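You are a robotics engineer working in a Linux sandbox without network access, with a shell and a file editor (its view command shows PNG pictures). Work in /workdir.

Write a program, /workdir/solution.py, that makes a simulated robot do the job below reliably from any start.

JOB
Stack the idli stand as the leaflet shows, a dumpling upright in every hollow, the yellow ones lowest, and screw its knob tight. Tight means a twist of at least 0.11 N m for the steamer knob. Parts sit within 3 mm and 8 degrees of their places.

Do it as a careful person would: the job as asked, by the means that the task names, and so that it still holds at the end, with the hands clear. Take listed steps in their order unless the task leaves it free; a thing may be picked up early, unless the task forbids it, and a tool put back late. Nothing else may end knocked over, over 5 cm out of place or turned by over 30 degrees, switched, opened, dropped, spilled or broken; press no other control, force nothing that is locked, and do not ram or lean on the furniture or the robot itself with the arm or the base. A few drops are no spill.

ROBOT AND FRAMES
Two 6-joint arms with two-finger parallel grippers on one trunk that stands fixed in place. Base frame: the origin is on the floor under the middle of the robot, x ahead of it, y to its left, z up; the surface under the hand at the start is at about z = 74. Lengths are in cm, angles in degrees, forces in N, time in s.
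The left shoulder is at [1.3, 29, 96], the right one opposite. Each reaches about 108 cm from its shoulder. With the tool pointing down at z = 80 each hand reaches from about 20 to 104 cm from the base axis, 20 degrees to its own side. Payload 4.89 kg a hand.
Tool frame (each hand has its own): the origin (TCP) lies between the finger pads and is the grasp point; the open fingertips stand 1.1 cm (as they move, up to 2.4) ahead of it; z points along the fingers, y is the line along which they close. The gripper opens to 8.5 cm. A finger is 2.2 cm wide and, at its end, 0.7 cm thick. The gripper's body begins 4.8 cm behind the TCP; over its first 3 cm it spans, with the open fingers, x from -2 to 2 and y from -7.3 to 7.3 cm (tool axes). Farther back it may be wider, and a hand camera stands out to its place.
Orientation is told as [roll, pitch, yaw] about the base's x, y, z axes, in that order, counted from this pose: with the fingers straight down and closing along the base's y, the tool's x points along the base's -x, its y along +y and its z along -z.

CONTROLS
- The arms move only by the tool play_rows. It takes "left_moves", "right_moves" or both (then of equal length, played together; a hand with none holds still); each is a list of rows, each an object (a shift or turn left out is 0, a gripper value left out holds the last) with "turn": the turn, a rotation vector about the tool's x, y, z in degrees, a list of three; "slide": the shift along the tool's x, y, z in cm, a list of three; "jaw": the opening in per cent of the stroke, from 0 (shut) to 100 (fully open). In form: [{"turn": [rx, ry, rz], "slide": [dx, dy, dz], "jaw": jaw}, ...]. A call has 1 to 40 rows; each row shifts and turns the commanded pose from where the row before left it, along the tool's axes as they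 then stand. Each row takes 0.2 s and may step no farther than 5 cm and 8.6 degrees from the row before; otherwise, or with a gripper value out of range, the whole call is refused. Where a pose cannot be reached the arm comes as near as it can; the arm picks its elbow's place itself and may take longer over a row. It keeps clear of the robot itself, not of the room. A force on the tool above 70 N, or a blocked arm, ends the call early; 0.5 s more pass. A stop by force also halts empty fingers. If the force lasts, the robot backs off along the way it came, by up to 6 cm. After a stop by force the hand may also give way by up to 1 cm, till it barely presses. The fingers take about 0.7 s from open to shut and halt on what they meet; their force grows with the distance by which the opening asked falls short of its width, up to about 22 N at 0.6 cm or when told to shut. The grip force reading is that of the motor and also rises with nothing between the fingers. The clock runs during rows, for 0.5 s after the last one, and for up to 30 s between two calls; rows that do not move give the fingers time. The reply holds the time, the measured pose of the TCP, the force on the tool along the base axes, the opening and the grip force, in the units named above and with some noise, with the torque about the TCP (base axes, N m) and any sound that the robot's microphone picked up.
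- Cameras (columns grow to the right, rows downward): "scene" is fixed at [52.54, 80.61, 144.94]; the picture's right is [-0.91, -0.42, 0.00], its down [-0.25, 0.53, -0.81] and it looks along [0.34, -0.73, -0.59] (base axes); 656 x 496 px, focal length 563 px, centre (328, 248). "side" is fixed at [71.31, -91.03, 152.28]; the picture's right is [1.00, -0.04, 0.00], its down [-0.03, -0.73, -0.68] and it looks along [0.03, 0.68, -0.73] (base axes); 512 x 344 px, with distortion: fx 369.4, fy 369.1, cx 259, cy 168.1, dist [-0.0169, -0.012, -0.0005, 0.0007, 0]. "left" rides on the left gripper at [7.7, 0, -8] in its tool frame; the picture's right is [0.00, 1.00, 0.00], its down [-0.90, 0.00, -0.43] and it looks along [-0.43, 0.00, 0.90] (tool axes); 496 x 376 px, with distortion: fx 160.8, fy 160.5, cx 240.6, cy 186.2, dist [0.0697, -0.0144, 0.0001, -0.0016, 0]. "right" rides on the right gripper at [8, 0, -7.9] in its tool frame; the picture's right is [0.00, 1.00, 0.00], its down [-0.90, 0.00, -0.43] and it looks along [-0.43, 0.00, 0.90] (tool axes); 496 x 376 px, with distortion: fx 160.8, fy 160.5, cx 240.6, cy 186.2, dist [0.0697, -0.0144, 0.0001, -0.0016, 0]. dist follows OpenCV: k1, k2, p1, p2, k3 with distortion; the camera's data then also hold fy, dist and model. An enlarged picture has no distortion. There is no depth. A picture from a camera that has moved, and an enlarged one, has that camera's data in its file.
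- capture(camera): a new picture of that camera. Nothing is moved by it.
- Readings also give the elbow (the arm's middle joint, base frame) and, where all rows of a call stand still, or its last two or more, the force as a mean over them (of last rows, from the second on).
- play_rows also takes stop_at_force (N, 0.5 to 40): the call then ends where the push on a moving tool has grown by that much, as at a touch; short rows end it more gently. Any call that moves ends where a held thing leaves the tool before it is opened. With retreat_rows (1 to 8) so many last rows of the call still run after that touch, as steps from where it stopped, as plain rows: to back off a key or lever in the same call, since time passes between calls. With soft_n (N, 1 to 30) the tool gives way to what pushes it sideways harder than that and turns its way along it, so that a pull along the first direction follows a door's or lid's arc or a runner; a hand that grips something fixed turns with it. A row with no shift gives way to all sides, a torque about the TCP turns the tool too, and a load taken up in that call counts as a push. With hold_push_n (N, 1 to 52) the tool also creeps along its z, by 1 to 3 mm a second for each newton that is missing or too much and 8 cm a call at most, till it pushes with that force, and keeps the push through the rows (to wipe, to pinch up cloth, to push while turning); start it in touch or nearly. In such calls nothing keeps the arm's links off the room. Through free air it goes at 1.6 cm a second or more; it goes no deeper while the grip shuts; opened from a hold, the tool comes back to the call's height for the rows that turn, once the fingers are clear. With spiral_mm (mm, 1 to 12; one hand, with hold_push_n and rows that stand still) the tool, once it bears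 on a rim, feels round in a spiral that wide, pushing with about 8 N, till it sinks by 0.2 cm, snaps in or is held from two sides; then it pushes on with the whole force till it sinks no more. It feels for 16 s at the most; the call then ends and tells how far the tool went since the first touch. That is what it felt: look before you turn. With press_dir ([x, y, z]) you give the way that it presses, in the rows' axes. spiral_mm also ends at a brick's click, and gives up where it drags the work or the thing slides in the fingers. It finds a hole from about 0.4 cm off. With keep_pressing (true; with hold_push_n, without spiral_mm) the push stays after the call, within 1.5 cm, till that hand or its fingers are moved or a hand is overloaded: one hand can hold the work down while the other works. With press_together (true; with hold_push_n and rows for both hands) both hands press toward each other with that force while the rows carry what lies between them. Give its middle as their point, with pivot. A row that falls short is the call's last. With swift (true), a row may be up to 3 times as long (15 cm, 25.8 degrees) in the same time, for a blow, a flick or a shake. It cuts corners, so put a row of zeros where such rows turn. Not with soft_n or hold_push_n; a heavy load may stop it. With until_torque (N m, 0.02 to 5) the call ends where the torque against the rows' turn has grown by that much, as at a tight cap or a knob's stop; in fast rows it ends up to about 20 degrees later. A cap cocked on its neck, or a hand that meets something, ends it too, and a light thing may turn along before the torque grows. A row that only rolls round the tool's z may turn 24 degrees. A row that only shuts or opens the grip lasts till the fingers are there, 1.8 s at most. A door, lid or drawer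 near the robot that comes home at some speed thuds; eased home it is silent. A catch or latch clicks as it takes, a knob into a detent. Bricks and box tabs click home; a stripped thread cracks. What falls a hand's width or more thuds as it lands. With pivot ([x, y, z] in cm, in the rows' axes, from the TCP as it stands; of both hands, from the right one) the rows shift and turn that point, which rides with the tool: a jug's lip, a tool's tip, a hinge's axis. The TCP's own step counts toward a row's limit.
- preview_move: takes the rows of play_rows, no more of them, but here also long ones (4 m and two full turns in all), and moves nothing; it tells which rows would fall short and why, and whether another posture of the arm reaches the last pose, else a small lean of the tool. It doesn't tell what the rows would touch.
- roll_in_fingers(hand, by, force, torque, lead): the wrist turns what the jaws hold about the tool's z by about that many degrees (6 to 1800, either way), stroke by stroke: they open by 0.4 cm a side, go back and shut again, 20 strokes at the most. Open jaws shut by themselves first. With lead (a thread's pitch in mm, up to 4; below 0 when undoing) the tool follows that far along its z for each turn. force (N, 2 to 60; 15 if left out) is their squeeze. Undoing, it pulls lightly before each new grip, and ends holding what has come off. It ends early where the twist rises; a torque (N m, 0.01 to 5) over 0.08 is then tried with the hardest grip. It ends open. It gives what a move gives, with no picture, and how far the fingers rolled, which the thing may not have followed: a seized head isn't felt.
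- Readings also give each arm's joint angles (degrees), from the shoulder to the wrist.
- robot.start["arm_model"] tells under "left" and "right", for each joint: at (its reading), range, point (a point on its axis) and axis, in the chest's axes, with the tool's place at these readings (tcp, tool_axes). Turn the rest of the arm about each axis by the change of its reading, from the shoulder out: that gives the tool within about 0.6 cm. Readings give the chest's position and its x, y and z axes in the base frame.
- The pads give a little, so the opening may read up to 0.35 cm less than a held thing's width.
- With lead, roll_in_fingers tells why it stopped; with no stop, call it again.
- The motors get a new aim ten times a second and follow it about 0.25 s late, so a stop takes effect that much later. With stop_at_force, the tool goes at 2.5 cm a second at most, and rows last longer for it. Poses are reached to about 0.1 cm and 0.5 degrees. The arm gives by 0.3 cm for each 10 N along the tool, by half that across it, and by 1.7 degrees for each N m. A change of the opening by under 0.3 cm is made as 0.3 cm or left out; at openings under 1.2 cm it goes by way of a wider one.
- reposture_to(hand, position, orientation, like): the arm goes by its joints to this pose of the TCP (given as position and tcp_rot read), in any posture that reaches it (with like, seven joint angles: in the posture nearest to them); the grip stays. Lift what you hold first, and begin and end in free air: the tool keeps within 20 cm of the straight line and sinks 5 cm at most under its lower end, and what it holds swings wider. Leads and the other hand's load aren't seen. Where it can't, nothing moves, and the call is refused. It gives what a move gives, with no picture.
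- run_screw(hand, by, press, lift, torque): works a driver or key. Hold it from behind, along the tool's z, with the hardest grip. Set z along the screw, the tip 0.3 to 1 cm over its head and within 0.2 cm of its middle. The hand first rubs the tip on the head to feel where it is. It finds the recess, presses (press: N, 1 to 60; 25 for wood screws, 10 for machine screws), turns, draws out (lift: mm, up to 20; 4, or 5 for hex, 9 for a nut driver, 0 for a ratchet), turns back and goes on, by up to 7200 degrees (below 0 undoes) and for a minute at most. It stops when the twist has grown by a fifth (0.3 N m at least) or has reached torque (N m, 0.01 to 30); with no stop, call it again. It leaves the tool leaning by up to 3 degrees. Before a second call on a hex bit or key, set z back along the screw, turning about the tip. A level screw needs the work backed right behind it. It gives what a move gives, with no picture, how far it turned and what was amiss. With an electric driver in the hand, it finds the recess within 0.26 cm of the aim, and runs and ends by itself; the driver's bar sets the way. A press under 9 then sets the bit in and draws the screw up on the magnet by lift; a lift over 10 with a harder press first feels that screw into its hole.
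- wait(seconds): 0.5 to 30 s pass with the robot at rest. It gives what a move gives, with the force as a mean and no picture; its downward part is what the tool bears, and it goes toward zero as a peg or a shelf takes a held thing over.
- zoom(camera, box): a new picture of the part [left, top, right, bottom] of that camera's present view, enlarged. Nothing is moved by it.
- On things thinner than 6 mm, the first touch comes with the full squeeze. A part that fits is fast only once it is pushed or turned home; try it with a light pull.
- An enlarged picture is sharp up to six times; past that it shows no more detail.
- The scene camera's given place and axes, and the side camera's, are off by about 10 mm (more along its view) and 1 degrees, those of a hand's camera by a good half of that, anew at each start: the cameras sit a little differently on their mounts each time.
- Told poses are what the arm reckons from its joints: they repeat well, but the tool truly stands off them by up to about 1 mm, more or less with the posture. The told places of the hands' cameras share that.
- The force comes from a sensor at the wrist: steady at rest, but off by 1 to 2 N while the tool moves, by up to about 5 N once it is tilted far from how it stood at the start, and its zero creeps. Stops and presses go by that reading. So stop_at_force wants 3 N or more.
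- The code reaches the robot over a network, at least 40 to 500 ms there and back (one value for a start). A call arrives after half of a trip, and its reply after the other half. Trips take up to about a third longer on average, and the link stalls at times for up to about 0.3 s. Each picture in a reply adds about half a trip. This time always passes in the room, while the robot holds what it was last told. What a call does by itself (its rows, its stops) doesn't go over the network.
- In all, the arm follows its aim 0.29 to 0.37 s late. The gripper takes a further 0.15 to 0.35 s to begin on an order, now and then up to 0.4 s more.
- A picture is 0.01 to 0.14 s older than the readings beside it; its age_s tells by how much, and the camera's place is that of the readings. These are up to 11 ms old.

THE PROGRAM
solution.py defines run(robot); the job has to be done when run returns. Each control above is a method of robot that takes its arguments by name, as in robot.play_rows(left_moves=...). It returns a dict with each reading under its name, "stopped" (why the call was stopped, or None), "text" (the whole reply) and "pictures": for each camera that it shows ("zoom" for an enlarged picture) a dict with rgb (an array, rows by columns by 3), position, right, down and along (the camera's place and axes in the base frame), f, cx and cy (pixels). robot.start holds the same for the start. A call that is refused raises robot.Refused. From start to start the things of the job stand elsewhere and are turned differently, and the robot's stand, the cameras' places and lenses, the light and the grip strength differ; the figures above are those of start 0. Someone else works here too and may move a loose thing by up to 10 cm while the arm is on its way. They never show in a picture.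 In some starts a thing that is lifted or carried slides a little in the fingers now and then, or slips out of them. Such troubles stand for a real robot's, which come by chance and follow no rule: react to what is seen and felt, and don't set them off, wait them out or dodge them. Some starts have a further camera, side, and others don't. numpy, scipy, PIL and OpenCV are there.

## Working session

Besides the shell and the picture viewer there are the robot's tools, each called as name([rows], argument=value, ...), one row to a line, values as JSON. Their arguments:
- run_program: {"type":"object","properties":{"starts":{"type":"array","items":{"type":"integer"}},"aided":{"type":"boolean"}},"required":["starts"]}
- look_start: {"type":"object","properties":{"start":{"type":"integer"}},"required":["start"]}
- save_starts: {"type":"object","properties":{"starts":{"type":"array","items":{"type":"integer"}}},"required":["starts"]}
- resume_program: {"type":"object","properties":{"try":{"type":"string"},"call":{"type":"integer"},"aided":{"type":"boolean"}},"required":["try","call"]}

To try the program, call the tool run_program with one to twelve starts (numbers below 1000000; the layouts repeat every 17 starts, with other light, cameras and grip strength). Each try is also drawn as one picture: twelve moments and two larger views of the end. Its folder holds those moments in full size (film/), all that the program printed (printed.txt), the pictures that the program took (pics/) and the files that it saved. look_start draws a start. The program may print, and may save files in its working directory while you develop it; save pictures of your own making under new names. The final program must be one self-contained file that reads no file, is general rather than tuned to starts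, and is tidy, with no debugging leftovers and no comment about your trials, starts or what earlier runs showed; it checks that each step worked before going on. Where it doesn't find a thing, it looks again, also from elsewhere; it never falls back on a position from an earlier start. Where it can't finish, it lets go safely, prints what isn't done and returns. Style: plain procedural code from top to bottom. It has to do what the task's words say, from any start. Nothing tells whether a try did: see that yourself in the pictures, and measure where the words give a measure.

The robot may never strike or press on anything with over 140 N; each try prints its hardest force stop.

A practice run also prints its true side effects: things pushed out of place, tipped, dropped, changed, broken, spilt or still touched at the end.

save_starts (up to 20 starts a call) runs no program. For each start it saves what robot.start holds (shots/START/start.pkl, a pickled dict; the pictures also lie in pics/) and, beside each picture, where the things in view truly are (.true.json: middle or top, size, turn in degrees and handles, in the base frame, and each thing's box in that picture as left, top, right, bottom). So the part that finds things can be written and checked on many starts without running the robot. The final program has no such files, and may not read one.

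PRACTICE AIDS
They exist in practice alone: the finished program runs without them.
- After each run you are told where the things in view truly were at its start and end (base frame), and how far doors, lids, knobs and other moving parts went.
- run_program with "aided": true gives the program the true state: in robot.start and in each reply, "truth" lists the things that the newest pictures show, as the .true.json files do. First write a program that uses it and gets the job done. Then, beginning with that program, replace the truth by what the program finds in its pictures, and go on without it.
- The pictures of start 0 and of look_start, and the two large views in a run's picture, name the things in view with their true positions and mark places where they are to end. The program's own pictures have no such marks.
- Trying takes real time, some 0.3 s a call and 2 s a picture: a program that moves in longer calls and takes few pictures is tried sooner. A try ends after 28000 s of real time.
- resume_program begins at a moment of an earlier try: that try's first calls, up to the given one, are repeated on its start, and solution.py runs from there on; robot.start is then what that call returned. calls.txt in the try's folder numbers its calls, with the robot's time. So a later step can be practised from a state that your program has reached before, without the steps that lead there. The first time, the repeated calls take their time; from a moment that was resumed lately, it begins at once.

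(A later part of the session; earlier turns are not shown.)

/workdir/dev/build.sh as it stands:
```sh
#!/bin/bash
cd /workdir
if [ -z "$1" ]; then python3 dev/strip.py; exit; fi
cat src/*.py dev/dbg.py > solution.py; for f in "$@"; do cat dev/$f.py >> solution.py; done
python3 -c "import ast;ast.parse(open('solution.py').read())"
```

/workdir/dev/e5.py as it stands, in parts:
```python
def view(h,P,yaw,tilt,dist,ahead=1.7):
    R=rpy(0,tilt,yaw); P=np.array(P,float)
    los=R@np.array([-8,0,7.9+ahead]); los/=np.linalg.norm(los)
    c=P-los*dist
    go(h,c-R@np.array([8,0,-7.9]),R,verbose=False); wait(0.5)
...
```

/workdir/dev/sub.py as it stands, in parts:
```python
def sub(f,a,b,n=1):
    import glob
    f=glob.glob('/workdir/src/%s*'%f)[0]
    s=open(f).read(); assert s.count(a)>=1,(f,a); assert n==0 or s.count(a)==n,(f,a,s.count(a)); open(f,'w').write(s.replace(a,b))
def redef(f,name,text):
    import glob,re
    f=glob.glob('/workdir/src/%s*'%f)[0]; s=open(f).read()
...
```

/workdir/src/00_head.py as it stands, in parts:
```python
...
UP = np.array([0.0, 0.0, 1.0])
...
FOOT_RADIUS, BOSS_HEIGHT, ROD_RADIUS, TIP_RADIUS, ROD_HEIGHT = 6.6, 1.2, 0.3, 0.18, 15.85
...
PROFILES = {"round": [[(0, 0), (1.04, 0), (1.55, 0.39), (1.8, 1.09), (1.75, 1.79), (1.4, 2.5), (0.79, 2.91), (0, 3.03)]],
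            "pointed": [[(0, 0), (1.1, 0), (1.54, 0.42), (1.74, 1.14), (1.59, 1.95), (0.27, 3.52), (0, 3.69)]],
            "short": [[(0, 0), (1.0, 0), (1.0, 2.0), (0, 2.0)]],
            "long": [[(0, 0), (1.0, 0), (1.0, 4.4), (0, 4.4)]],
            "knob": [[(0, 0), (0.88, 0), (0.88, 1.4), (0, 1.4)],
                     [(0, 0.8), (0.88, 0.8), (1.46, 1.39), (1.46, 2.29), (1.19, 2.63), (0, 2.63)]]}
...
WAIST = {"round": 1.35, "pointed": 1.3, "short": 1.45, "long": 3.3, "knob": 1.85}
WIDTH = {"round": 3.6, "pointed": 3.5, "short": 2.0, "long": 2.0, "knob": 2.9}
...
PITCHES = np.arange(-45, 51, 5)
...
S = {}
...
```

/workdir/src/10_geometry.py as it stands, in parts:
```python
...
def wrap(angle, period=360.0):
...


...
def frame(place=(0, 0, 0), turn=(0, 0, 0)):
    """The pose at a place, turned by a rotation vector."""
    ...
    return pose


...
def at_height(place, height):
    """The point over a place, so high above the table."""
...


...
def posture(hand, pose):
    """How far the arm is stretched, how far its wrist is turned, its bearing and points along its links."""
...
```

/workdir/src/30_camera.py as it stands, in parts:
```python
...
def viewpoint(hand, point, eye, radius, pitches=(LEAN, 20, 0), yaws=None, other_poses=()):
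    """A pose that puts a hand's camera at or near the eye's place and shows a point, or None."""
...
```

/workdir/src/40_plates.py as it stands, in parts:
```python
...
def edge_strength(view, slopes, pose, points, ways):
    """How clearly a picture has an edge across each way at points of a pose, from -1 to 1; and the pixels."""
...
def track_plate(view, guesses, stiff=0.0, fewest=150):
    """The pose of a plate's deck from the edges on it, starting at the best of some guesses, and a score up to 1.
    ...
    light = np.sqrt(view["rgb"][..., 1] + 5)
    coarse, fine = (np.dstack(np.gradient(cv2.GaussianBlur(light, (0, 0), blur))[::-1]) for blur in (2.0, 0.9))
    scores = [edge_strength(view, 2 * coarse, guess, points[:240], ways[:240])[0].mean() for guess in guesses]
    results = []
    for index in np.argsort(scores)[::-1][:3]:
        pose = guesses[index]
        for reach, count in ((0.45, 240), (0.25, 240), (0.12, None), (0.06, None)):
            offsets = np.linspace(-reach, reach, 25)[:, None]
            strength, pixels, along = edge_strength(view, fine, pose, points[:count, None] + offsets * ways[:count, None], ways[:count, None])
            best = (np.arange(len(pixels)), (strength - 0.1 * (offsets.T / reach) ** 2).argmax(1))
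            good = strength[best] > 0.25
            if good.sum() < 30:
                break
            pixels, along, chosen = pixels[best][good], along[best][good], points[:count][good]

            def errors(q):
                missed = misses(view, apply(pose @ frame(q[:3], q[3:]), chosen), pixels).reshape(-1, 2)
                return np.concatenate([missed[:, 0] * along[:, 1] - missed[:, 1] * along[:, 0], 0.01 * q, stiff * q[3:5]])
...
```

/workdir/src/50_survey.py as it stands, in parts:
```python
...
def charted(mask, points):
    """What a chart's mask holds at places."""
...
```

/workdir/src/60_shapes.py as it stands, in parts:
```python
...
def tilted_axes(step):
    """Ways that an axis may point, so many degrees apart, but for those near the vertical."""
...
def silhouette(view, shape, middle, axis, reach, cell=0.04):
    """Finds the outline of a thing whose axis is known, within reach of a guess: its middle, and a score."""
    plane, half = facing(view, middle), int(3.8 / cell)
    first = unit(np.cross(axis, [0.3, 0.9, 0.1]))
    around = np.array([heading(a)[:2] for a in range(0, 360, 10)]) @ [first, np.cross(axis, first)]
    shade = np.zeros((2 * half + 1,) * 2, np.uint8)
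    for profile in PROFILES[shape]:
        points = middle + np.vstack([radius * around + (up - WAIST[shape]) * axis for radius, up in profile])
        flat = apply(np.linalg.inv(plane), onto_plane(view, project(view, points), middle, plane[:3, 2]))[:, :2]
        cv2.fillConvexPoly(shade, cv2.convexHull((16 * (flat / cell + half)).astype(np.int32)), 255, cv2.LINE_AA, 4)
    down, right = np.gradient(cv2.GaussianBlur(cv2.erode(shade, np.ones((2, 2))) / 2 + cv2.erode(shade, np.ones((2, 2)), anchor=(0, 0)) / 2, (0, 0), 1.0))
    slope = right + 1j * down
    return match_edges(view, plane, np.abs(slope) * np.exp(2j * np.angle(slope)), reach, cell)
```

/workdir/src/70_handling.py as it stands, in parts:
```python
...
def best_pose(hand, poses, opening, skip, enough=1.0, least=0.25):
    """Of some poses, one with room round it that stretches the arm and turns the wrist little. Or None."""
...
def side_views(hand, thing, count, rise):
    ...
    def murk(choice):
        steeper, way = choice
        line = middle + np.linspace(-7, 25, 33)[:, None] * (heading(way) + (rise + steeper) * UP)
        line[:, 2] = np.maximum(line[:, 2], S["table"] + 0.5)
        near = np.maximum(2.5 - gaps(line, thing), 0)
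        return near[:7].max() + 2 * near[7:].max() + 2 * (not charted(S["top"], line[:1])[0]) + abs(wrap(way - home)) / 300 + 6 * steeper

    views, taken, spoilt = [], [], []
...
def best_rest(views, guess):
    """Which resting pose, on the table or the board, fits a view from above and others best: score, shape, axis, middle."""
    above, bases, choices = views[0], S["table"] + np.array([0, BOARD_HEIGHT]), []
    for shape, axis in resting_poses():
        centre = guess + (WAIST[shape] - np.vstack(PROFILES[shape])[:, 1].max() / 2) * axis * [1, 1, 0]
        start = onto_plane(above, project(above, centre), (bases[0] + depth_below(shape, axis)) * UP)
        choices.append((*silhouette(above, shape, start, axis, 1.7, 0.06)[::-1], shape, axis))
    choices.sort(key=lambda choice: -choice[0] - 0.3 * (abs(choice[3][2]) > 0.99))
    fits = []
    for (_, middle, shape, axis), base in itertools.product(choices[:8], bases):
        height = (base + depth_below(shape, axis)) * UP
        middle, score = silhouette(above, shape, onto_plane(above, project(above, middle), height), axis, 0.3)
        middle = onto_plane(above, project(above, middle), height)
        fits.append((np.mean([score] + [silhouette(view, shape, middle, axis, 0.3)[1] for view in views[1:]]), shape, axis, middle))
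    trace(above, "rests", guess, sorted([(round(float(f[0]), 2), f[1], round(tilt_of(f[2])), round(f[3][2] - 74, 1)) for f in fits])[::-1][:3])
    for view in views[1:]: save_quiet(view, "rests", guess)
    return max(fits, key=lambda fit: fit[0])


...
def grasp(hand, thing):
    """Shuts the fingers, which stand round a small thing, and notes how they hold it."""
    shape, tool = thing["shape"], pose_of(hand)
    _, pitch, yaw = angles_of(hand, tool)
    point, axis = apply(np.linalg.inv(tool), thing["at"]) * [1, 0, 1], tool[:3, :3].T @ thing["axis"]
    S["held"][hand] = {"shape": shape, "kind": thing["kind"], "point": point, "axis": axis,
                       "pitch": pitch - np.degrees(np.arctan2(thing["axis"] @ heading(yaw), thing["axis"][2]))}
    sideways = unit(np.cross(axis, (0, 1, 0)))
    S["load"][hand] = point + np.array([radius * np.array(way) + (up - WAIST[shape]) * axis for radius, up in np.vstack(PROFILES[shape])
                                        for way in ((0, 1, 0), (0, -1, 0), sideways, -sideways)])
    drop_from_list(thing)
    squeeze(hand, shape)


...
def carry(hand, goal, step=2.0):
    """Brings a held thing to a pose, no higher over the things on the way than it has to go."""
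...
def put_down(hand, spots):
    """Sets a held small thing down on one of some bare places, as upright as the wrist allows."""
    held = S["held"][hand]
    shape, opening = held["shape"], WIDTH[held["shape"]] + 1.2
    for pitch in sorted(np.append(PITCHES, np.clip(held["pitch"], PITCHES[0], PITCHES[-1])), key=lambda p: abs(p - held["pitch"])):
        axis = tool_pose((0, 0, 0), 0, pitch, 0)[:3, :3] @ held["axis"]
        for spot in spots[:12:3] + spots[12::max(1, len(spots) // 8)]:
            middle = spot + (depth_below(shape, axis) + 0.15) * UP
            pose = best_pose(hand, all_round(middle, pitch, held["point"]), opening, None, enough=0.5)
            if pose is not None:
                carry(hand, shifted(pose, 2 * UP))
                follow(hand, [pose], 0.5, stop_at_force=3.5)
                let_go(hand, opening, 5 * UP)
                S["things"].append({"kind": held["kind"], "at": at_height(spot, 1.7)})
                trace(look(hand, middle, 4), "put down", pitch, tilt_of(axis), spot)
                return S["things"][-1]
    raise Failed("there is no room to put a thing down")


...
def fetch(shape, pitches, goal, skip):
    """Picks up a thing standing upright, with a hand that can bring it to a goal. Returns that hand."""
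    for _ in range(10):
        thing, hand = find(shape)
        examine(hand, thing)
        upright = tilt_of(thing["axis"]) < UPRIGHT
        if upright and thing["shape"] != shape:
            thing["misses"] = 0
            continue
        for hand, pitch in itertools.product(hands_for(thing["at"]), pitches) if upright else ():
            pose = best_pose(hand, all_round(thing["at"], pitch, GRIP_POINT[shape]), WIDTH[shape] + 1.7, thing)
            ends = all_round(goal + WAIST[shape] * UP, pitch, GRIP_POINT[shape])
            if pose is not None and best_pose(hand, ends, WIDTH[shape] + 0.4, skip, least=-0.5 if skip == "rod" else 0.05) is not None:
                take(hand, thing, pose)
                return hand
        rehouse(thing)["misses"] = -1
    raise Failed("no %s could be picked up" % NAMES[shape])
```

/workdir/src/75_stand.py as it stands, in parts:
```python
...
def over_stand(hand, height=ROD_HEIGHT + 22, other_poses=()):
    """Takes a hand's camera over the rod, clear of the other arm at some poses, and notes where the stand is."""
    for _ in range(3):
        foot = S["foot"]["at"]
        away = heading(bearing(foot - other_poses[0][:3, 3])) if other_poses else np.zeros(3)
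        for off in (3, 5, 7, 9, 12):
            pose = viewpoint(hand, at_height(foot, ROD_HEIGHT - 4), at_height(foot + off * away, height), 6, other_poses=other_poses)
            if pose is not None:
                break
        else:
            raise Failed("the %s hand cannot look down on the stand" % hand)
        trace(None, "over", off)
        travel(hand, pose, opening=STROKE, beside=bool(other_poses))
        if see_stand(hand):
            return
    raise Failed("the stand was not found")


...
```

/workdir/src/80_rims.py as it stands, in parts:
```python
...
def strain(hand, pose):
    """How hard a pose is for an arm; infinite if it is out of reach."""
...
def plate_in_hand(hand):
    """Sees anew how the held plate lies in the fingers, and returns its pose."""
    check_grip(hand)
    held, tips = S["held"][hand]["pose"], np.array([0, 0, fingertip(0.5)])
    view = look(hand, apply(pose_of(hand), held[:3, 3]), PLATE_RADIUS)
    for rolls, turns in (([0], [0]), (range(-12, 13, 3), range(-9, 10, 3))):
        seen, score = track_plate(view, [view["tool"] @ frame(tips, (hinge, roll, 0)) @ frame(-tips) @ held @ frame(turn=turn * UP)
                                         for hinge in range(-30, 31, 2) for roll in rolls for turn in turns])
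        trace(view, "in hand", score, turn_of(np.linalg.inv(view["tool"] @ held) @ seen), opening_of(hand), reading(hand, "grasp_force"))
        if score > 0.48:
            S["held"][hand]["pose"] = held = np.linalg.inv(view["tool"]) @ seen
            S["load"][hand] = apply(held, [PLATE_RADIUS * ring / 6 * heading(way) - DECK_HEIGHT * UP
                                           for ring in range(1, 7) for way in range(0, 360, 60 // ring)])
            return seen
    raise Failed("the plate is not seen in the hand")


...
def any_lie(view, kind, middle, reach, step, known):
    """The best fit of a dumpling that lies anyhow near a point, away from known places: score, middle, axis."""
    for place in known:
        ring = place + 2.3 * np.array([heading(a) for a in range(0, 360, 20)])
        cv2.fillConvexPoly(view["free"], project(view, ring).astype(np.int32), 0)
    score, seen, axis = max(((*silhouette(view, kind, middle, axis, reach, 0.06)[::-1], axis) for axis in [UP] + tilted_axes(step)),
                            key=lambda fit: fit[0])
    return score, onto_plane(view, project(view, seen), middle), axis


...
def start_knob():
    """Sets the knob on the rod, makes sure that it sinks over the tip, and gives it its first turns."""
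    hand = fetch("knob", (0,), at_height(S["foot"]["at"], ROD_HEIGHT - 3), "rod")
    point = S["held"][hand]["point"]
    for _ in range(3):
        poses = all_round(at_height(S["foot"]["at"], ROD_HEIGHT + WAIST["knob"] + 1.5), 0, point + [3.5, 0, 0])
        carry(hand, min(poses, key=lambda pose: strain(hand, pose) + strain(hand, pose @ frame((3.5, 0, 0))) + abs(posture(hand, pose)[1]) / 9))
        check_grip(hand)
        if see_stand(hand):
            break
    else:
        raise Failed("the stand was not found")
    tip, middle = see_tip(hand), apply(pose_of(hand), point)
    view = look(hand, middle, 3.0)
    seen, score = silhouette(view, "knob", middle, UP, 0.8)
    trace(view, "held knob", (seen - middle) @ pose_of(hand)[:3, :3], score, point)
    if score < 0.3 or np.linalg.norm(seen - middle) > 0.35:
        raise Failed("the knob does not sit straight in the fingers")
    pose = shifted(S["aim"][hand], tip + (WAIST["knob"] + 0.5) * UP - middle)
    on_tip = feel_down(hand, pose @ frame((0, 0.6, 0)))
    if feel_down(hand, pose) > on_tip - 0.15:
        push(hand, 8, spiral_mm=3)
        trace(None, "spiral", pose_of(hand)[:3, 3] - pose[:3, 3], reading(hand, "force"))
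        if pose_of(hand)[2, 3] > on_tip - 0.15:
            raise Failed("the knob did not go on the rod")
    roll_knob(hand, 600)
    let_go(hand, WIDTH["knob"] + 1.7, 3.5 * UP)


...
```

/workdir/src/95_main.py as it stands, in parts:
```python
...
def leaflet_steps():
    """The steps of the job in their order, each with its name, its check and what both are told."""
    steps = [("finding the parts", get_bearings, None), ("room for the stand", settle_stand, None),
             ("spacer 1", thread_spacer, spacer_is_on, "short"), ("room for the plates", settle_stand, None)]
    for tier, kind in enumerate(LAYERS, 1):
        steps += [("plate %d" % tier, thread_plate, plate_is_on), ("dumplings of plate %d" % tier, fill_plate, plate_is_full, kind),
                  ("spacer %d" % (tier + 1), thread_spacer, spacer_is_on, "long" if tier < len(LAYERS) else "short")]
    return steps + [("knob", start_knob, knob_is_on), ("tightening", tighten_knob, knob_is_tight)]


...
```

```bash
cd /workdir; cat > /tmp/t.py <<'EOF'
exec(open('/workdir/dev/sub.py').read())
sub('40','''            strength, pixels, along = edge_strength(view, fine, pose, points[:count, None] + offsets * ways[:count, None], ways[:count, None])
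''','''            across = ways[:count, None]
            strength, pixels, along = edge_strength(view, fine, pose, points[:count, None] + offsets * across, across)
''')
sub('60','''    down, right = np.gradient(cv2.GaussianBlur(cv2.erode(shade, np.ones((2, 2))) / 2 + cv2.erode(shade, np.ones((2, 2)), anchor=(0, 0)) / 2, (0, 0), 1.0))
''','''    trimmed = sum(cv2.erode(shade, np.ones((2, 2)), anchor=anchor) / 2 for anchor in ((0, 0), (1, 1)))
    down, right = np.gradient(cv2.GaussianBlur(trimmed, (0, 0), 1.0))
''')
sub('70','''        return near[:7].max() + 2 * near[7:].max() + 2 * (not charted(S["top"], line[:1])[0]) + abs(wrap(way - home)) / 300 + 6 * steeper
''','''        floor_behind = not charted(S["top"], line[:1])[0]
        return near[:7].max() + 2 * near[7:].max() + 2 * floor_behind + abs(wrap(way - home)) / 300 + 6 * steeper
''')
sub('70','''        fits.append((np.mean([score] + [silhouette(view, shape, middle, axis, 0.3)[1] for view in views[1:]]), shape, axis, middle))
''','''        scores = [score] + [silhouette(view, shape, middle, axis, 0.3)[1] for view in views[1:]]
        fits.append((np.mean(scores), shape, axis, middle))
''')
sub('70','''    S["load"][hand] = point + np.array([radius * np.array(way) + (up - WAIST[shape]) * axis for radius, up in np.vstack(PROFILES[shape])
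                                        for way in ((0, 1, 0), (0, -1, 0), sideways, -sideways)])
''','''    S["load"][hand] = point + np.array([radius * np.array(way) + (up - WAIST[shape]) * axis
                                        for radius, up in np.vstack(PROFILES[shape])
                                        for way in ((0, 1, 0), (0, -1, 0), sideways, -sideways)])
''')
sub('70','''    for pitch in sorted(np.append(PITCHES, np.clip(held["pitch"], PITCHES[0], PITCHES[-1])), key=lambda p: abs(p - held["pitch"])):
''','''    pitches = np.append(PITCHES, np.clip(held["pitch"], PITCHES[0], PITCHES[-1]))
    for pitch in sorted(pitches, key=lambda pitch: abs(pitch - held["pitch"])):
''')
sub('70','''            if pose is not None and best_pose(hand, ends, WIDTH[shape] + 0.4, skip, least=-0.5 if skip == "rod" else 0.05) is not None:
''','''            least = -0.5 if skip == "rod" else 0.05
            if pose is not None and best_pose(hand, ends, WIDTH[shape] + 0.4, skip, least=least) is not None:
''')
sub('75','''            pose = viewpoint(hand, at_height(foot, ROD_HEIGHT - 4), at_height(foot + off * away, height), 6, other_poses=other_poses)
''','''            eye = at_height(foot + off * away, height)
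            pose = viewpoint(hand, at_height(foot, ROD_HEIGHT - 4), eye, 6, other_poses=other_poses)
''')
sub('80','''        seen, score = track_plate(view, [view["tool"] @ frame(tips, (hinge, roll, 0)) @ frame(-tips) @ held @ frame(turn=turn * UP)
                                         for hinge in range(-30, 31, 2) for roll in rolls for turn in turns])
''','''        guesses = [view["tool"] @ frame(tips, (hinge, roll, 0)) @ frame(-tips) @ held @ frame(turn=turn * UP)
                   for hinge in range(-30, 31, 2) for roll in rolls for turn in turns]
        seen, score = track_plate(view, guesses)
''')
sub('80','''    score, seen, axis = max(((*silhouette(view, kind, middle, axis, reach, 0.06)[::-1], axis) for axis in [UP] + tilted_axes(step)),
                            key=lambda fit: fit[0])
''','''    fits = [(*silhouette(view, kind, middle, axis, reach, 0.06), axis) for axis in [UP] + tilted_axes(step)]
    seen, score, axis = max(fits, key=lambda fit: fit[1])
''')
sub('80','''        carry(hand, min(poses, key=lambda pose: strain(hand, pose) + strain(hand, pose @ frame((3.5, 0, 0))) + abs(posture(hand, pose)[1]) / 9))
''','''        efforts = [strain(hand, pose) + strain(hand, pose @ frame((3.5, 0, 0))) + abs(posture(hand, pose)[1]) / 9 for pose in poses]
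        carry(hand, poses[np.argmin(efforts)])
''')
sub('95','''        steps += [("plate %d" % tier, thread_plate, plate_is_on), ("dumplings of plate %d" % tier, fill_plate, plate_is_full, kind),
''','''        steps += [("plate %d" % tier, thread_plate, plate_is_on),
                  ("dumplings of plate %d" % tier, fill_plate, plate_is_full, kind),
''')
sub('80','''        efforts = [strain(hand, pose) + strain(hand, pose @ frame((3.5, 0, 0))) + abs(posture(hand, pose)[1]) / 9 for pose in poses]
''','''        efforts = [strain(hand, pose) + strain(hand, pose @ frame((3.5, 0, 0))) + abs(posture(hand, pose)[1]) / 9
                   for pose in poses]
''')
EOF
python3 /tmp/t.py; dev/build.sh; python3 - <<'EOF'
import cv2,numpy as np
a=(np.random.rand(20,20)*255).astype(np.uint8)
print((cv2.erode(a,np.ones((2,2)))==cv2.erode(a,np.ones((2,2)),anchor=(1,1))).all())
EOF
dev/build.sh full; cp -r src /tmp/src_bak_050
```

```text
unused top: []
unused in take_stock ['old']
2152 lines; long: []
True
```

run_program(starts=[144,151,152,153,154,155,156,157,158,159])

```text
start 144: the program ran to its end; ended at 1367 s after 804 calls; force stops 0; side effects: none; picture: runs/050_start144/film.png
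truly, at the start (base frame, cm): steamer foot middle [81.9, -1.8, 81.9], turned -87.0 degrees; short spacer middle [59.1, 9.9, 75.0], turned -84.0 degrees; steamer plate middle [72.0, 17.0, 75.2], turned -90.0 degrees; round dumpling middle [70.0, -26.0, 76.5], turned 34.0 degrees; round dumpling middle [66.4, -0.1, 75.5], turned 129.0 degrees; round dumpling middle [80.1, -30.6, 76.5], turned -167.0 degrees; round dumpling middle [71.3, -15.1, 75.5], turned 39.0 degrees; long spacer middle [85.8, -12.1, 76.2], turned -86.0 degrees; steamer plate middle [81.7, 42.9, 75.2], turned -43.0 degrees; pointed dumpling middle [65.2, -43.2, 76.8], turned 128.0 degrees; pointed dumpling middle [96.2, -30.7, 75.8], turned -85.0 degrees; pointed dumpling middle [91.4, -24.7, 75.8], turned -167.0 degrees; pointed dumpling middle [63.5, -15.3, 75.8], turned -32.0 degrees; long spacer middle [95.1, -2.9, 76.2], turned -179.0 degrees; steamer plate middle [92.0, 24.0, 75.2], turned -50.0 degrees; pointed dumpling middle [92.8, -14.9, 75.8], turned 157.0 degrees
truly, at the end (base frame, cm): steamer foot middle [81.8, -2.0, 81.9], turned -87.0 degrees; short spacer middle [59.1, 9.9, 75.0], turned -84.0 degrees; steamer plate middle [81.7, -2.0, 77.2], turned -90.0 degrees; round dumpling middle [78.1, 1.6, 77.8], turned 72.0 degrees; round dumpling middle [85.5, 1.7, 77.8], turned 109.0 degrees; round dumpling middle [85.4, -5.7, 77.8], turned 22.0 degrees; round dumpling middle [78.0, -5.8, 77.8], turned 49.0 degrees; long spacer middle [81.8, -2.0, 79.7], turned -93.0 degrees; steamer plate middle [81.7, 42.9, 75.2], turned -43.0 degrees; pointed dumpling middle [65.2, -43.2, 76.8], turned 128.0 degrees; pointed dumpling middle [96.2, -30.7, 75.8], turned -85.0 degrees; pointed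 dumpling middle [91.4, -24.7, 75.8], turned -167.0 degrees; pointed dumpling middle [63.5, -15.3, 75.8], turned -32.0 degrees; long spacer middle [65.9, -7.8, 76.2], turned 177.0 degrees; steamer plate middle [91.5, 23.8, 75.2], turned -50.0 degrees; pointed dumpling middle [66.1, 4.0, 75.8], turned -2.0 degrees
dumplings of plate 1: a dumpling is not where it was seen
plate 2: the left hand was stopped in row 5 (left hand): the held thing left the tool; the commanded pose is now the measured one
dumplings of plate 2: the plate on the stand is not seen
dumplings of plate 2: the plate on the stand is not seen
dumplings of plate 2: the plate on the stand is not seen
dumplings of plate 2: the plate on the stand is not seen
dumplings of plate 2: the plate on the stand is not seen
dumplings of plate 2: the plate on the stand is not seen
dumplings of plate 2: the plate on the stand is not seen
dumplings of plate 2: the plate on the stand is not seen
dumplings of plate 2: the plate on the stand is not seen
dumplings of plate 2: the plate on the stand is not seen
dumplings of plate 2: the plate on the stand is not seen
dumplings of plate 2: the plate on the stand is not seen
Not done: dumplings of plate 2, spacer 3, plate 3, dumplings of plate 3, spacer 4, knob, tightening

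start 151: the program ran to its end; ended at 1770 s after 803 calls; force stops 0; side effects: none; picture: runs/050_start151/film.png
truly, at the start (base frame, cm): steamer foot middle [83.2, -9.3, 81.9], turned -83.0 degrees; short spacer middle [72.5, -4.5, 75.0], turned 157.0 degrees; steamer plate middle [72.0, 12.0, 75.2], turned -90.0 degrees; round dumpling middle [94.2, -13.5, 75.5], turned 11.0 degrees; round dumpling middle [95.8, -6.3, 75.5], turned 65.0 degrees; round dumpling middle [65.8, -4.5, 75.5], turned -126.0 degrees; round dumpling middle [71.8, -32.0, 76.5], turned -9.0 degrees; long spacer middle [59.4, 15.2, 76.2], turned -44.0 degrees; steamer plate middle [79.9, 37.7, 75.2], turned -59.0 degrees; pointed dumpling middle [90.6, -34.3, 75.8], turned 176.0 degrees; pointed dumpling middle [95.3, -40.5, 75.8], turned -11.0 degrees; pointed dumpling middle [78.6, -30.3, 76.8], turned -109.0 degrees; pointed dumpling middle [85.8, -57.8, 75.8], turned -26.0 degrees; long spacer middle [64.2, -10.0, 76.2], turned -87.0 degrees; steamer plate middle [92.6, 14.4, 75.2], turned -53.0 degrees; pointed dumpling middle [104.8, -53.5, 75.8], turned 149.0 degrees
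truly, at the end (base frame, cm): steamer foot middle [83.3, -3.0, 81.9], turned -81.0 degrees; short spacer middle [83.2, -3.0, 76.2], turned -145.0 degrees; steamer plate middle [83.3, -3.0, 77.2], turned -61.0 degrees; round dumpling middle [82.0, -7.9, 77.8], turned 41.0 degrees; round dumpling middle [88.3, -4.4, 77.8], turned -75.0 degrees; round dumpling middle [84.6, 2.0, 77.8], turned -47.0 degrees; round dumpling middle [78.3, -1.5, 77.8], turned 9.0 degrees; long spacer middle [83.2, -3.0, 84.4], turned 57.0 degrees; steamer plate middle [83.2, -3.0, 86.6], turned -61.0 degrees; pointed dumpling middle [81.8, -8.0, 82.8], turned -117.0 degrees; pointed dumpling middle [81.8, -8.0, 87.5], turned 49.0 degrees; pointed dumpling middle [84.7, 2.0, 82.8], turned 100.0 degrees; pointed dumpling middle [88.2, -4.5, 87.5], turned -178.0 degrees; long spacer middle [83.3, -3.0, 79.7], turned 0.0 degrees; steamer plate middle [83.2, -3.0, 81.9], turned -61.0 degrees; pointed dumpling middle [78.2, -1.6, 87.5], turned 169.0 degrees

start 152: the program ran to its end; ended at 1495 s after 787 calls; force stops 0; side effects: none; picture: runs/050_start152/film.png
truly, at the start (base frame, cm): steamer foot middle [83.7, 1.5, 81.9], turned -57.0 degrees; short spacer middle [71.7, -6.1, 75.0], turned -18.0 degrees; steamer plate middle [77.0, 22.0, 75.2], turned -90.0 degrees; round dumpling middle [102.3, -3.4, 75.5], turned -134.0 degrees; round dumpling middle [70.7, -15.3, 76.5], turned -58.0 degrees; round dumpling middle [105.2, -28.0, 75.5], turned 111.0 degrees; round dumpling middle [107.7, -35.6, 75.5], turned -84.0 degrees; long spacer middle [67.2, -6.8, 76.2], turned -18.0 degrees; steamer plate middle [80.7, 48.2, 75.2], turned -62.0 degrees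; pointed dumpling middle [96.2, -11.9, 75.8], turned -71.0 degrees; pointed dumpling middle [101.2, 8.9, 75.8], turned 60.0 degrees; pointed dumpling middle [69.8, -22.2, 76.8], turned 34.0 degrees; pointed dumpling middle [79.2, -45.9, 75.8], turned -84.0 degrees; long spacer middle [71.7, 3.4, 76.2], turned 42.0 degrees; steamer plate middle [97.3, 30.2, 75.2], turned -46.0 degrees; pointed dumpling middle [68.2, -30.0, 76.8], turned -147.0 degrees
truly, at the end (base frame, cm): steamer foot middle [83.7, 0.8, 81.9], turned -55.0 degrees; short spacer middle [83.7, 0.9, 76.2], turned -72.0 degrees; steamer plate middle [83.7, 0.9, 77.2], turned -87.0 degrees; round dumpling middle [87.2, 4.7, 77.8], turned 107.0 degrees; round dumpling middle [80.3, -3.1, 77.8], turned -134.0 degrees; round dumpling middle [79.8, 4.4, 77.8], turned 135.0 degrees; round dumpling middle [87.6, -2.5, 77.8], turned 37.0 degrees; long spacer middle [83.7, 0.9, 84.4], turned 17.0 degrees; steamer plate middle [83.7, 0.9, 86.6], turned -88.0 degrees; pointed dumpling middle [87.3, 4.4, 82.8], turned -173.0 degrees; pointed dumpling middle [80.1, -2.9, 82.8], turned 162.0 degrees; pointed dumpling middle [87.5, -2.8, 82.8], turned 35.0 degrees; pointed dumpling middle [79.9, 4.5, 87.5], turned -2.0 degrees; long spacer middle [83.7, 0.9, 79.7], turned 15.0 degrees; steamer plate middle [83.7, 0.8, 81.9], turned -89.0 degrees; pointed dumpling middle [87.3, 4.6, 87.5], turned 145.0 degrees

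start 153: the program ran to its end; ended at 1751 s after 808 calls; force stops 0; side effects: none; picture: runs/050_start153/film.png
truly, at the start (base frame, cm): steamer foot middle [86.6, -7.2, 81.9], turned 18.0 degrees; short spacer middle [70.5, -18.5, 75.0], turned -94.0 degrees; steamer plate middle [72.0, 12.0, 75.2], turned -90.0 degrees; round dumpling middle [98.2, -28.6, 75.5], turned 39.0 degrees; round dumpling middle [72.6, -57.6, 75.5], turned 130.0 degrees; round dumpling middle [81.9, -19.3, 75.5], turned 109.0 degrees; round dumpling middle [65.6, -43.8, 76.5], turned -2.0 degrees; long spacer middle [68.5, -12.4, 76.2], turned -59.0 degrees; steamer plate middle [83.3, 35.9, 75.2], turned -42.0 degrees; pointed dumpling middle [63.9, -57.3, 75.8], turned -39.0 degrees; pointed dumpling middle [74.4, -10.6, 75.8], turned 70.0 degrees; pointed dumpling middle [89.9, -43.9, 75.8], turned 61.0 degrees; pointed dumpling middle [96.1, -21.8, 75.8], turned -81.0 degrees; long spacer middle [74.6, -5.1, 76.2], turned -52.0 degrees; steamer plate middle [92.0, 19.0, 75.2], turned -50.0 degrees; pointed dumpling middle [100.6, -35.7, 75.8], turned 7.0 degrees
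truly, at the end (base frame, cm): steamer foot middle [86.6, -7.1, 81.9], turned 18.0 degrees; short spacer middle [86.6, -7.1, 76.2], turned -155.0 degrees; steamer plate middle [86.6, -7.1, 77.2], turned -90.0 degrees; round dumpling middle [82.8, -10.7, 77.8], turned 58.0 degrees; round dumpling middle [90.2, -10.8, 77.8], turned 8.0 degrees; round dumpling middle [90.3, -3.3, 77.8], turned -11.0 degrees; round dumpling middle [83.0, -3.4, 77.8], turned 178.0 degrees; long spacer middle [86.6, -7.2, 84.4], turned -27.0 degrees; steamer plate middle [86.5, -7.1, 86.6], turned -1.0 degrees; pointed dumpling middle [90.2, -10.8, 87.5], turned -71.0 degrees; pointed dumpling middle [90.3, -3.6, 82.8], turned -120.0 degrees; pointed dumpling middle [90.4, -3.5, 87.5], turned -69.0 degrees; pointed dumpling middle [82.9, -10.6, 82.8], turned -2.0 degrees; long spacer middle [86.6, -7.1, 79.7], turned -57.0 degrees; steamer plate middle [86.6, -7.1, 81.9], turned -92.0 degrees; pointed dumpling middle [90.1, -10.8, 82.8], turned 156.0 degrees

start 154: the program ran to its end; ended at 1665 s after 881 calls; force stops 0; side effects: none; picture: runs/050_start154/film.png
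truly, at the start (base frame, cm): steamer foot middle [88.2, -2.8, 81.9], turned 175.0 degrees; short spacer middle [102.4, -15.0, 75.0], turned 132.0 degrees; steamer plate middle [72.0, 17.0, 75.2], turned -90.0 degrees; round dumpling middle [75.7, 3.7, 75.5], turned 145.0 degrees; round dumpling middle [75.6, -8.4, 75.5], turned 70.0 degrees; round dumpling middle [99.7, -8.0, 75.5], turned 38.0 degrees; round dumpling middle [73.9, -31.6, 76.5], turned 105.0 degrees; long spacer middle [64.9, -9.2, 76.2], turned -176.0 degrees; steamer plate middle [76.8, 41.2, 75.2], turned -95.0 degrees; pointed dumpling middle [81.9, -29.2, 76.8], turned 145.0 degrees; pointed dumpling middle [91.6, -28.4, 75.8], turned -108.0 degrees; pointed dumpling middle [69.9, -37.4, 76.8], turned -154.0 degrees; pointed dumpling middle [108.5, -37.5, 75.8], turned 1.0 degrees; long spacer middle [66.7, 4.3, 76.2], turned -98.0 degrees; steamer plate middle [92.0, 24.0, 75.2], turned -50.0 degrees; pointed dumpling middle [81.9, -51.6, 75.8], turned -156.0 degrees
truly, at the end (base frame, cm): steamer foot middle [85.2, -5.8, 81.9], turned 174.0 degrees; short spacer middle [85.2, -5.7, 76.2], turned 129.0 degrees; steamer plate middle [85.2, -5.7, 77.2], turned -92.0 degrees; round dumpling middle [81.7, -2.0, 77.8], turned 173.0 degrees; round dumpling middle [88.9, -2.2, 77.8], turned -71.0 degrees; round dumpling middle [88.7, -9.6, 77.8], turned 146.0 degrees; round dumpling middle [81.3, -9.4, 77.8], turned 34.0 degrees; long spacer middle [85.2, -5.7, 79.7], turned 121.0 degrees; steamer plate middle [85.3, -5.7, 86.6], turned -93.0 degrees; pointed dumpling middle [81.7, -1.9, 82.8], turned -24.0 degrees; pointed dumpling middle [81.4, -9.2, 82.8], turned -100.0 degrees; pointed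 dumpling middle [88.7, -9.4, 82.8], turned -6.0 degrees; pointed dumpling middle [81.9, -1.8, 87.5], turned 8.0 degrees; long spacer middle [85.3, -5.8, 84.4], turned -75.0 degrees; steamer plate middle [85.2, -5.7, 81.9], turned -92.0 degrees; pointed dumpling middle [81.5, -9.2, 87.5], turned -58.0 degrees
dumplings of plate 1: the right hand does not hold its part

start 155: the program ran to its end; ended at 1883 s after 941 calls; force stops 0; side effects: none; picture: runs/050_start155/film.png
truly, at the start (base frame, cm): steamer foot middle [83.4, 7.8, 81.9], turned -96.0 degrees; short spacer middle [68.1, 6.9, 75.0], turned -33.0 degrees; steamer plate middle [72.0, 27.0, 75.2], turned -90.0 degrees; round dumpling middle [96.3, 4.5, 75.5], turned 10.0 degrees; round dumpling middle [90.2, -4.3, 75.5], turned 136.0 degrees; round dumpling middle [62.5, 5.1, 75.5], turned 94.0 degrees; round dumpling middle [59.4, -11.5, 75.6], turned 123.0 degrees; long spacer middle [63.4, 10.5, 76.2], turned 121.0 degrees; steamer plate middle [75.1, 47.9, 75.2], turned -78.0 degrees; pointed dumpling middle [68.7, -14.2, 76.8], turned 53.0 degrees; pointed dumpling middle [72.5, -25.9, 76.8], turned 76.0 degrees; pointed dumpling middle [91.3, -10.9, 75.8], turned 16.0 degrees; pointed dumpling middle [83.0, -31.0, 76.8], turned 73.0 degrees; long spacer middle [70.1, 2.5, 76.2], turned 93.0 degrees; steamer plate middle [105.8, 35.3, 75.2], turned -168.0 degrees; pointed dumpling middle [81.5, -42.9, 75.8], turned -131.0 degrees
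truly, at the end (base frame, cm): steamer foot middle [83.2, 7.7, 81.9], turned -98.0 degrees; short spacer middle [83.2, 7.7, 87.9], turned 1.0 degrees; steamer plate middle [83.2, 7.7, 77.2], turned -93.0 degrees; round dumpling middle [86.9, 11.1, 77.8], turned -152.0 degrees; round dumpling middle [79.6, 11.5, 77.8], turned -156.0 degrees; round dumpling middle [86.7, 3.8, 77.8], turned 102.0 degrees; round dumpling middle [79.3, 4.2, 77.8], turned 34.0 degrees; long spacer middle [83.3, 7.7, 84.4], turned 131.0 degrees; steamer plate middle [83.2, 7.7, 86.6], turned -94.0 degrees; pointed dumpling middle [79.3, 4.2, 82.8], turned 12.0 degrees; pointed dumpling middle [87.1, 11.2, 82.8], turned 84.0 degrees; pointed dumpling middle [86.7, 3.9, 82.8], turned 105.0 degrees; pointed dumpling middle [87.0, 11.1, 87.5], turned -142.0 degrees; long spacer middle [83.3, 7.7, 79.7], turned 97.0 degrees; steamer plate middle [83.2, 7.7, 81.9], turned 177.0 degrees; pointed dumpling middle [86.5, 3.8, 87.5], turned -165.0 degrees
plate 1: the plate has moved

start 156: the program ran to its end; ended at 2261 s after 1022 calls; force stops 0; side effects: none; picture: runs/050_start156/film.png
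truly, at the start (base frame, cm): steamer foot middle [91.9, -3.8, 81.9], turned 106.0 degrees; short spacer middle [85.4, -16.4, 75.0], turned 58.0 degrees; steamer plate middle [71.5, 6.8, 75.2], turned -91.0 degrees; round dumpling middle [94.6, -24.1, 75.5], turned 4.0 degrees; round dumpling middle [78.3, -10.8, 75.5], turned 134.0 degrees; round dumpling middle [72.7, -53.2, 75.5], turned 163.0 degrees; round dumpling middle [79.6, -47.8, 76.5], turned 9.0 degrees; long spacer middle [77.1, -19.7, 76.2], turned -168.0 degrees; steamer plate middle [75.8, 35.4, 75.2], turned -67.0 degrees; pointed dumpling middle [99.3, -41.3, 75.8], turned -155.0 degrees; pointed dumpling middle [74.8, -41.5, 76.8], turned 118.0 degrees; pointed dumpling middle [67.8, -33.9, 76.8], turned -59.0 degrees; pointed dumpling middle [82.5, -54.2, 75.8], turned 60.0 degrees; long spacer middle [65.3, -18.9, 76.2], turned -35.0 degrees; steamer plate middle [92.0, 19.0, 75.2], turned -50.0 degrees; pointed dumpling middle [66.0, -53.1, 75.8], turned -165.0 degrees
truly, at the end (base frame, cm): steamer foot middle [85.9, -7.9, 81.9], turned 106.0 degrees; short spacer middle [85.9, -7.9, 87.9], turned -121.0 degrees; steamer plate middle [86.0, -8.0, 77.2], turned -92.0 degrees; round dumpling middle [82.4, -4.1, 77.8], turned 24.0 degrees; round dumpling middle [89.4, -11.7, 77.8], turned -151.0 degrees; round dumpling middle [89.8, -4.5, 77.8], turned -47.0 degrees; round dumpling middle [82.2, -11.6, 77.8], turned 58.0 degrees; long spacer middle [86.0, -7.9, 79.7], turned 169.0 degrees; steamer plate middle [86.0, -7.9, 86.6], turned -93.0 degrees; pointed dumpling middle [82.6, -4.1, 87.5], turned -124.0 degrees; pointed dumpling middle [89.5, -11.8, 82.8], turned -52.0 degrees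; pointed dumpling middle [82.4, -4.1, 82.8], turned -39.0 degrees; pointed dumpling middle [82.2, -11.4, 87.5], turned 159.0 degrees; long spacer middle [85.9, -7.9, 84.4], turned -103.0 degrees; steamer plate middle [86.0, -8.0, 81.9], turned -92.0 degrees; pointed dumpling middle [89.9, -4.4, 87.5], turned -105.0 degrees
spacer 1: the right hand was stopped in row 8 (right hand): the held thing left the tool; the commanded pose is now the measured one
dumplings of plate 1: the right hand does not hold its part
dumplings of plate 2: the right hand does not hold its part
plate 3: the left hand was stopped in row 20 (left hand): the held thing left the tool; the commanded pose is now the measured one

start 157: the program ran to its end; ended at 1688 s after 845 calls; force stops 0; side effects: none; picture: runs/050_start157/film.png
truly, at the start (base frame, cm): steamer foot middle [75.6, -2.1, 81.9], turned 177.0 degrees; short spacer middle [79.5, -12.0, 75.0], turned 169.0 degrees; steamer plate middle [72.0, 17.0, 75.2], turned -90.0 degrees; round dumpling middle [74.3, -46.7, 76.5], turned 13.0 degrees; round dumpling middle [89.7, -4.0, 75.5], turned 48.0 degrees; round dumpling middle [88.3, -14.6, 75.5], turned -44.0 degrees; round dumpling middle [66.0, -53.8, 75.5], turned 42.0 degrees; long spacer middle [70.5, -13.4, 76.2], turned 134.0 degrees; steamer plate middle [81.2, 42.3, 75.2], turned -63.0 degrees; pointed dumpling middle [66.8, -29.9, 76.8], turned -91.0 degrees; pointed dumpling middle [100.2, -39.4, 75.8], turned -98.0 degrees; pointed dumpling middle [78.2, -20.9, 76.8], turned -45.0 degrees; pointed dumpling middle [98.6, -32.9, 75.8], turned 73.0 degrees; long spacer middle [61.9, -11.1, 76.2], turned -33.0 degrees; steamer plate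 middle [92.0, 24.0, 75.2], turned -50.0 degrees; pointed dumpling middle [68.8, -50.6, 75.6], turned -28.0 degrees
truly, at the end (base frame, cm): steamer foot middle [75.5, -2.1, 81.9], turned 176.0 degrees; short spacer middle [75.5, -2.1, 87.9], turned 37.0 degrees; steamer plate middle [75.6, -2.1, 77.2], turned -91.0 degrees; round dumpling middle [71.9, 1.6, 77.8], turned 142.0 degrees; round dumpling middle [71.8, -5.7, 77.8], turned 28.0 degrees; round dumpling middle [79.3, 1.5, 77.8], turned 175.0 degrees; round dumpling middle [79.2, -5.8, 77.8], turned 82.0 degrees; long spacer middle [75.6, -2.1, 79.7], turned 143.0 degrees; steamer plate middle [75.5, -2.1, 86.6], turned -90.0 degrees; pointed dumpling middle [71.9, 1.7, 82.8], turned 80.0 degrees; pointed dumpling middle [71.9, 1.5, 87.5], turned 172.0 degrees; pointed dumpling middle [79.1, 1.6, 82.8], turned 125.0 degrees; pointed dumpling middle [79.3, 1.6, 87.5], turned 63.0 degrees; long spacer middle [75.5, -2.1, 84.4], turned -29.0 degrees; steamer plate middle [75.5, -2.1, 81.9], turned -90.0 degrees; pointed dumpling middle [79.2, -5.7, 87.5], turned -136.0 degrees
room for the stand: the right hand was stopped in row 4 (right hand): the held thing left the tool; the commanded pose is now the measured one

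start 158: the program ran to its end; ended at 1554 s after 785 calls; force stops 0; side effects: none; picture: runs/050_start158/film.png
truly, at the start (base frame, cm): steamer foot middle [73.9, -13.6, 81.9], turned -90.0 degrees; short spacer middle [92.1, 8.2, 75.0], turned 65.0 degrees; steamer plate middle [74.0, 10.7, 75.2], turned -91.0 degrees; round dumpling middle [73.8, -2.3, 75.5], turned 89.0 degrees; round dumpling middle [94.0, -28.4, 75.5], turned 169.0 degrees; round dumpling middle [89.1, -19.6, 75.5], turned -40.0 degrees; round dumpling middle [78.7, -29.7, 76.5], turned 21.0 degrees; long spacer middle [83.6, -7.6, 76.2], turned 9.0 degrees; steamer plate middle [76.6, 36.6, 75.2], turned -93.0 degrees; pointed dumpling middle [96.4, -18.0, 75.8], turned -121.0 degrees; pointed dumpling middle [85.1, -36.9, 76.0], turned -162.0 degrees; pointed dumpling middle [65.4, -44.2, 76.8], turned -123.0 degrees; pointed dumpling middle [62.7, -23.1, 76.8], turned -173.0 degrees; long spacer middle [90.3, -6.1, 76.2], turned 0.0 degrees; steamer plate middle [98.0, 27.5, 75.2], turned -88.0 degrees; pointed dumpling middle [97.0, -41.1, 75.8], turned -10.0 degrees
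truly, at the end (base frame, cm): steamer foot middle [73.9, -13.6, 81.9], turned -90.0 degrees; short spacer middle [73.9, -13.5, 87.9], turned 45.0 degrees; steamer plate middle [73.9, -13.6, 77.2], turned -94.0 degrees; round dumpling middle [70.6, -9.7, 77.8], turned 87.0 degrees; round dumpling middle [77.9, -10.2, 77.8], turned 8.0 degrees; round dumpling middle [77.3, -17.5, 77.8], turned -42.0 degrees; round dumpling middle [70.0, -17.0, 77.8], turned 98.0 degrees; long spacer middle [73.9, -13.6, 84.4], turned 95.0 degrees; steamer plate middle [73.8, -13.6, 86.6], turned -92.0 degrees; pointed dumpling middle [77.2, -17.5, 82.8], turned 69.0 degrees; pointed dumpling middle [69.9, -16.9, 82.8], turned -67.0 degrees; pointed dumpling middle [70.3, -9.8, 87.5], turned 28.0 degrees; pointed dumpling middle [70.4, -9.6, 82.8], turned -173.0 degrees; long spacer middle [73.9, -13.6, 79.7], turned 6.0 degrees; steamer plate middle [73.8, -13.5, 81.9], turned -93.0 degrees; pointed dumpling middle [77.3, -17.3, 87.5], turned -169.0 degrees

start 159: the program ran to its end; ended at 2019 s after 879 calls; force stops 0; side effects: none; picture: runs/050_start159/film.png
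truly, at the start (base frame, cm): steamer foot middle [96.7, -11.8, 81.9], turned 169.0 degrees; short spacer middle [84.4, -3.5, 75.0], turned 81.0 degrees; steamer plate middle [72.0, 7.0, 75.2], turned -90.0 degrees; round dumpling middle [72.7, -22.2, 75.5], turned -135.0 degrees; round dumpling middle [73.3, -67.1, 75.5], turned -49.0 degrees; round dumpling middle [94.9, -33.5, 75.5], turned -180.0 degrees; round dumpling middle [89.6, -25.1, 75.5], turned 123.0 degrees; long spacer middle [63.9, -6.4, 76.2], turned 174.0 degrees; steamer plate middle [76.7, 29.4, 75.2], turned -75.0 degrees; pointed dumpling middle [68.6, -43.7, 76.8], turned 60.0 degrees; pointed dumpling middle [70.2, -15.8, 75.8], turned -77.0 degrees; pointed dumpling middle [96.0, -56.8, 75.8], turned 98.0 degrees; pointed dumpling middle [82.5, -59.8, 75.8], turned -38.0 degrees; long spacer middle [64.5, -22.3, 76.2], turned 97.0 degrees; steamer plate middle [92.0, 14.0, 75.2], turned -50.0 degrees; pointed dumpling middle [77.4, -16.2, 75.8], turned 82.0 degrees
truly, at the end (base frame, cm): steamer foot middle [85.6, -8.1, 81.9], turned 161.0 degrees; short spacer middle [85.6, -8.2, 87.9], turned -157.0 degrees; steamer plate middle [85.6, -8.1, 77.2], turned -98.0 degrees; round dumpling middle [81.4, -11.3, 77.8], turned 125.0 degrees; round dumpling middle [88.7, -12.2, 77.8], turned -57.0 degrees; round dumpling middle [82.5, -3.9, 77.8], turned -7.0 degrees; round dumpling middle [89.7, -4.9, 77.8], turned 104.0 degrees; long spacer middle [85.5, -8.2, 79.7], turned 83.0 degrees; steamer plate middle [85.6, -8.2, 86.6], turned -99.0 degrees; pointed dumpling middle [89.9, -5.2, 87.5], turned 113.0 degrees; pointed dumpling middle [81.4, -11.2, 82.8], turned -47.0 degrees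; pointed dumpling middle [82.7, -3.9, 87.5], turned 132.0 degrees; pointed dumpling middle [88.7, -12.2, 87.5], turned 162.0 degrees; long spacer middle [85.6, -8.2, 84.4], turned 13.0 degrees; steamer plate middle [85.6, -8.2, 81.9], turned -99.0 degrees; pointed dumpling middle [89.9, -5.1, 82.8], turned -98.0 degrees
```

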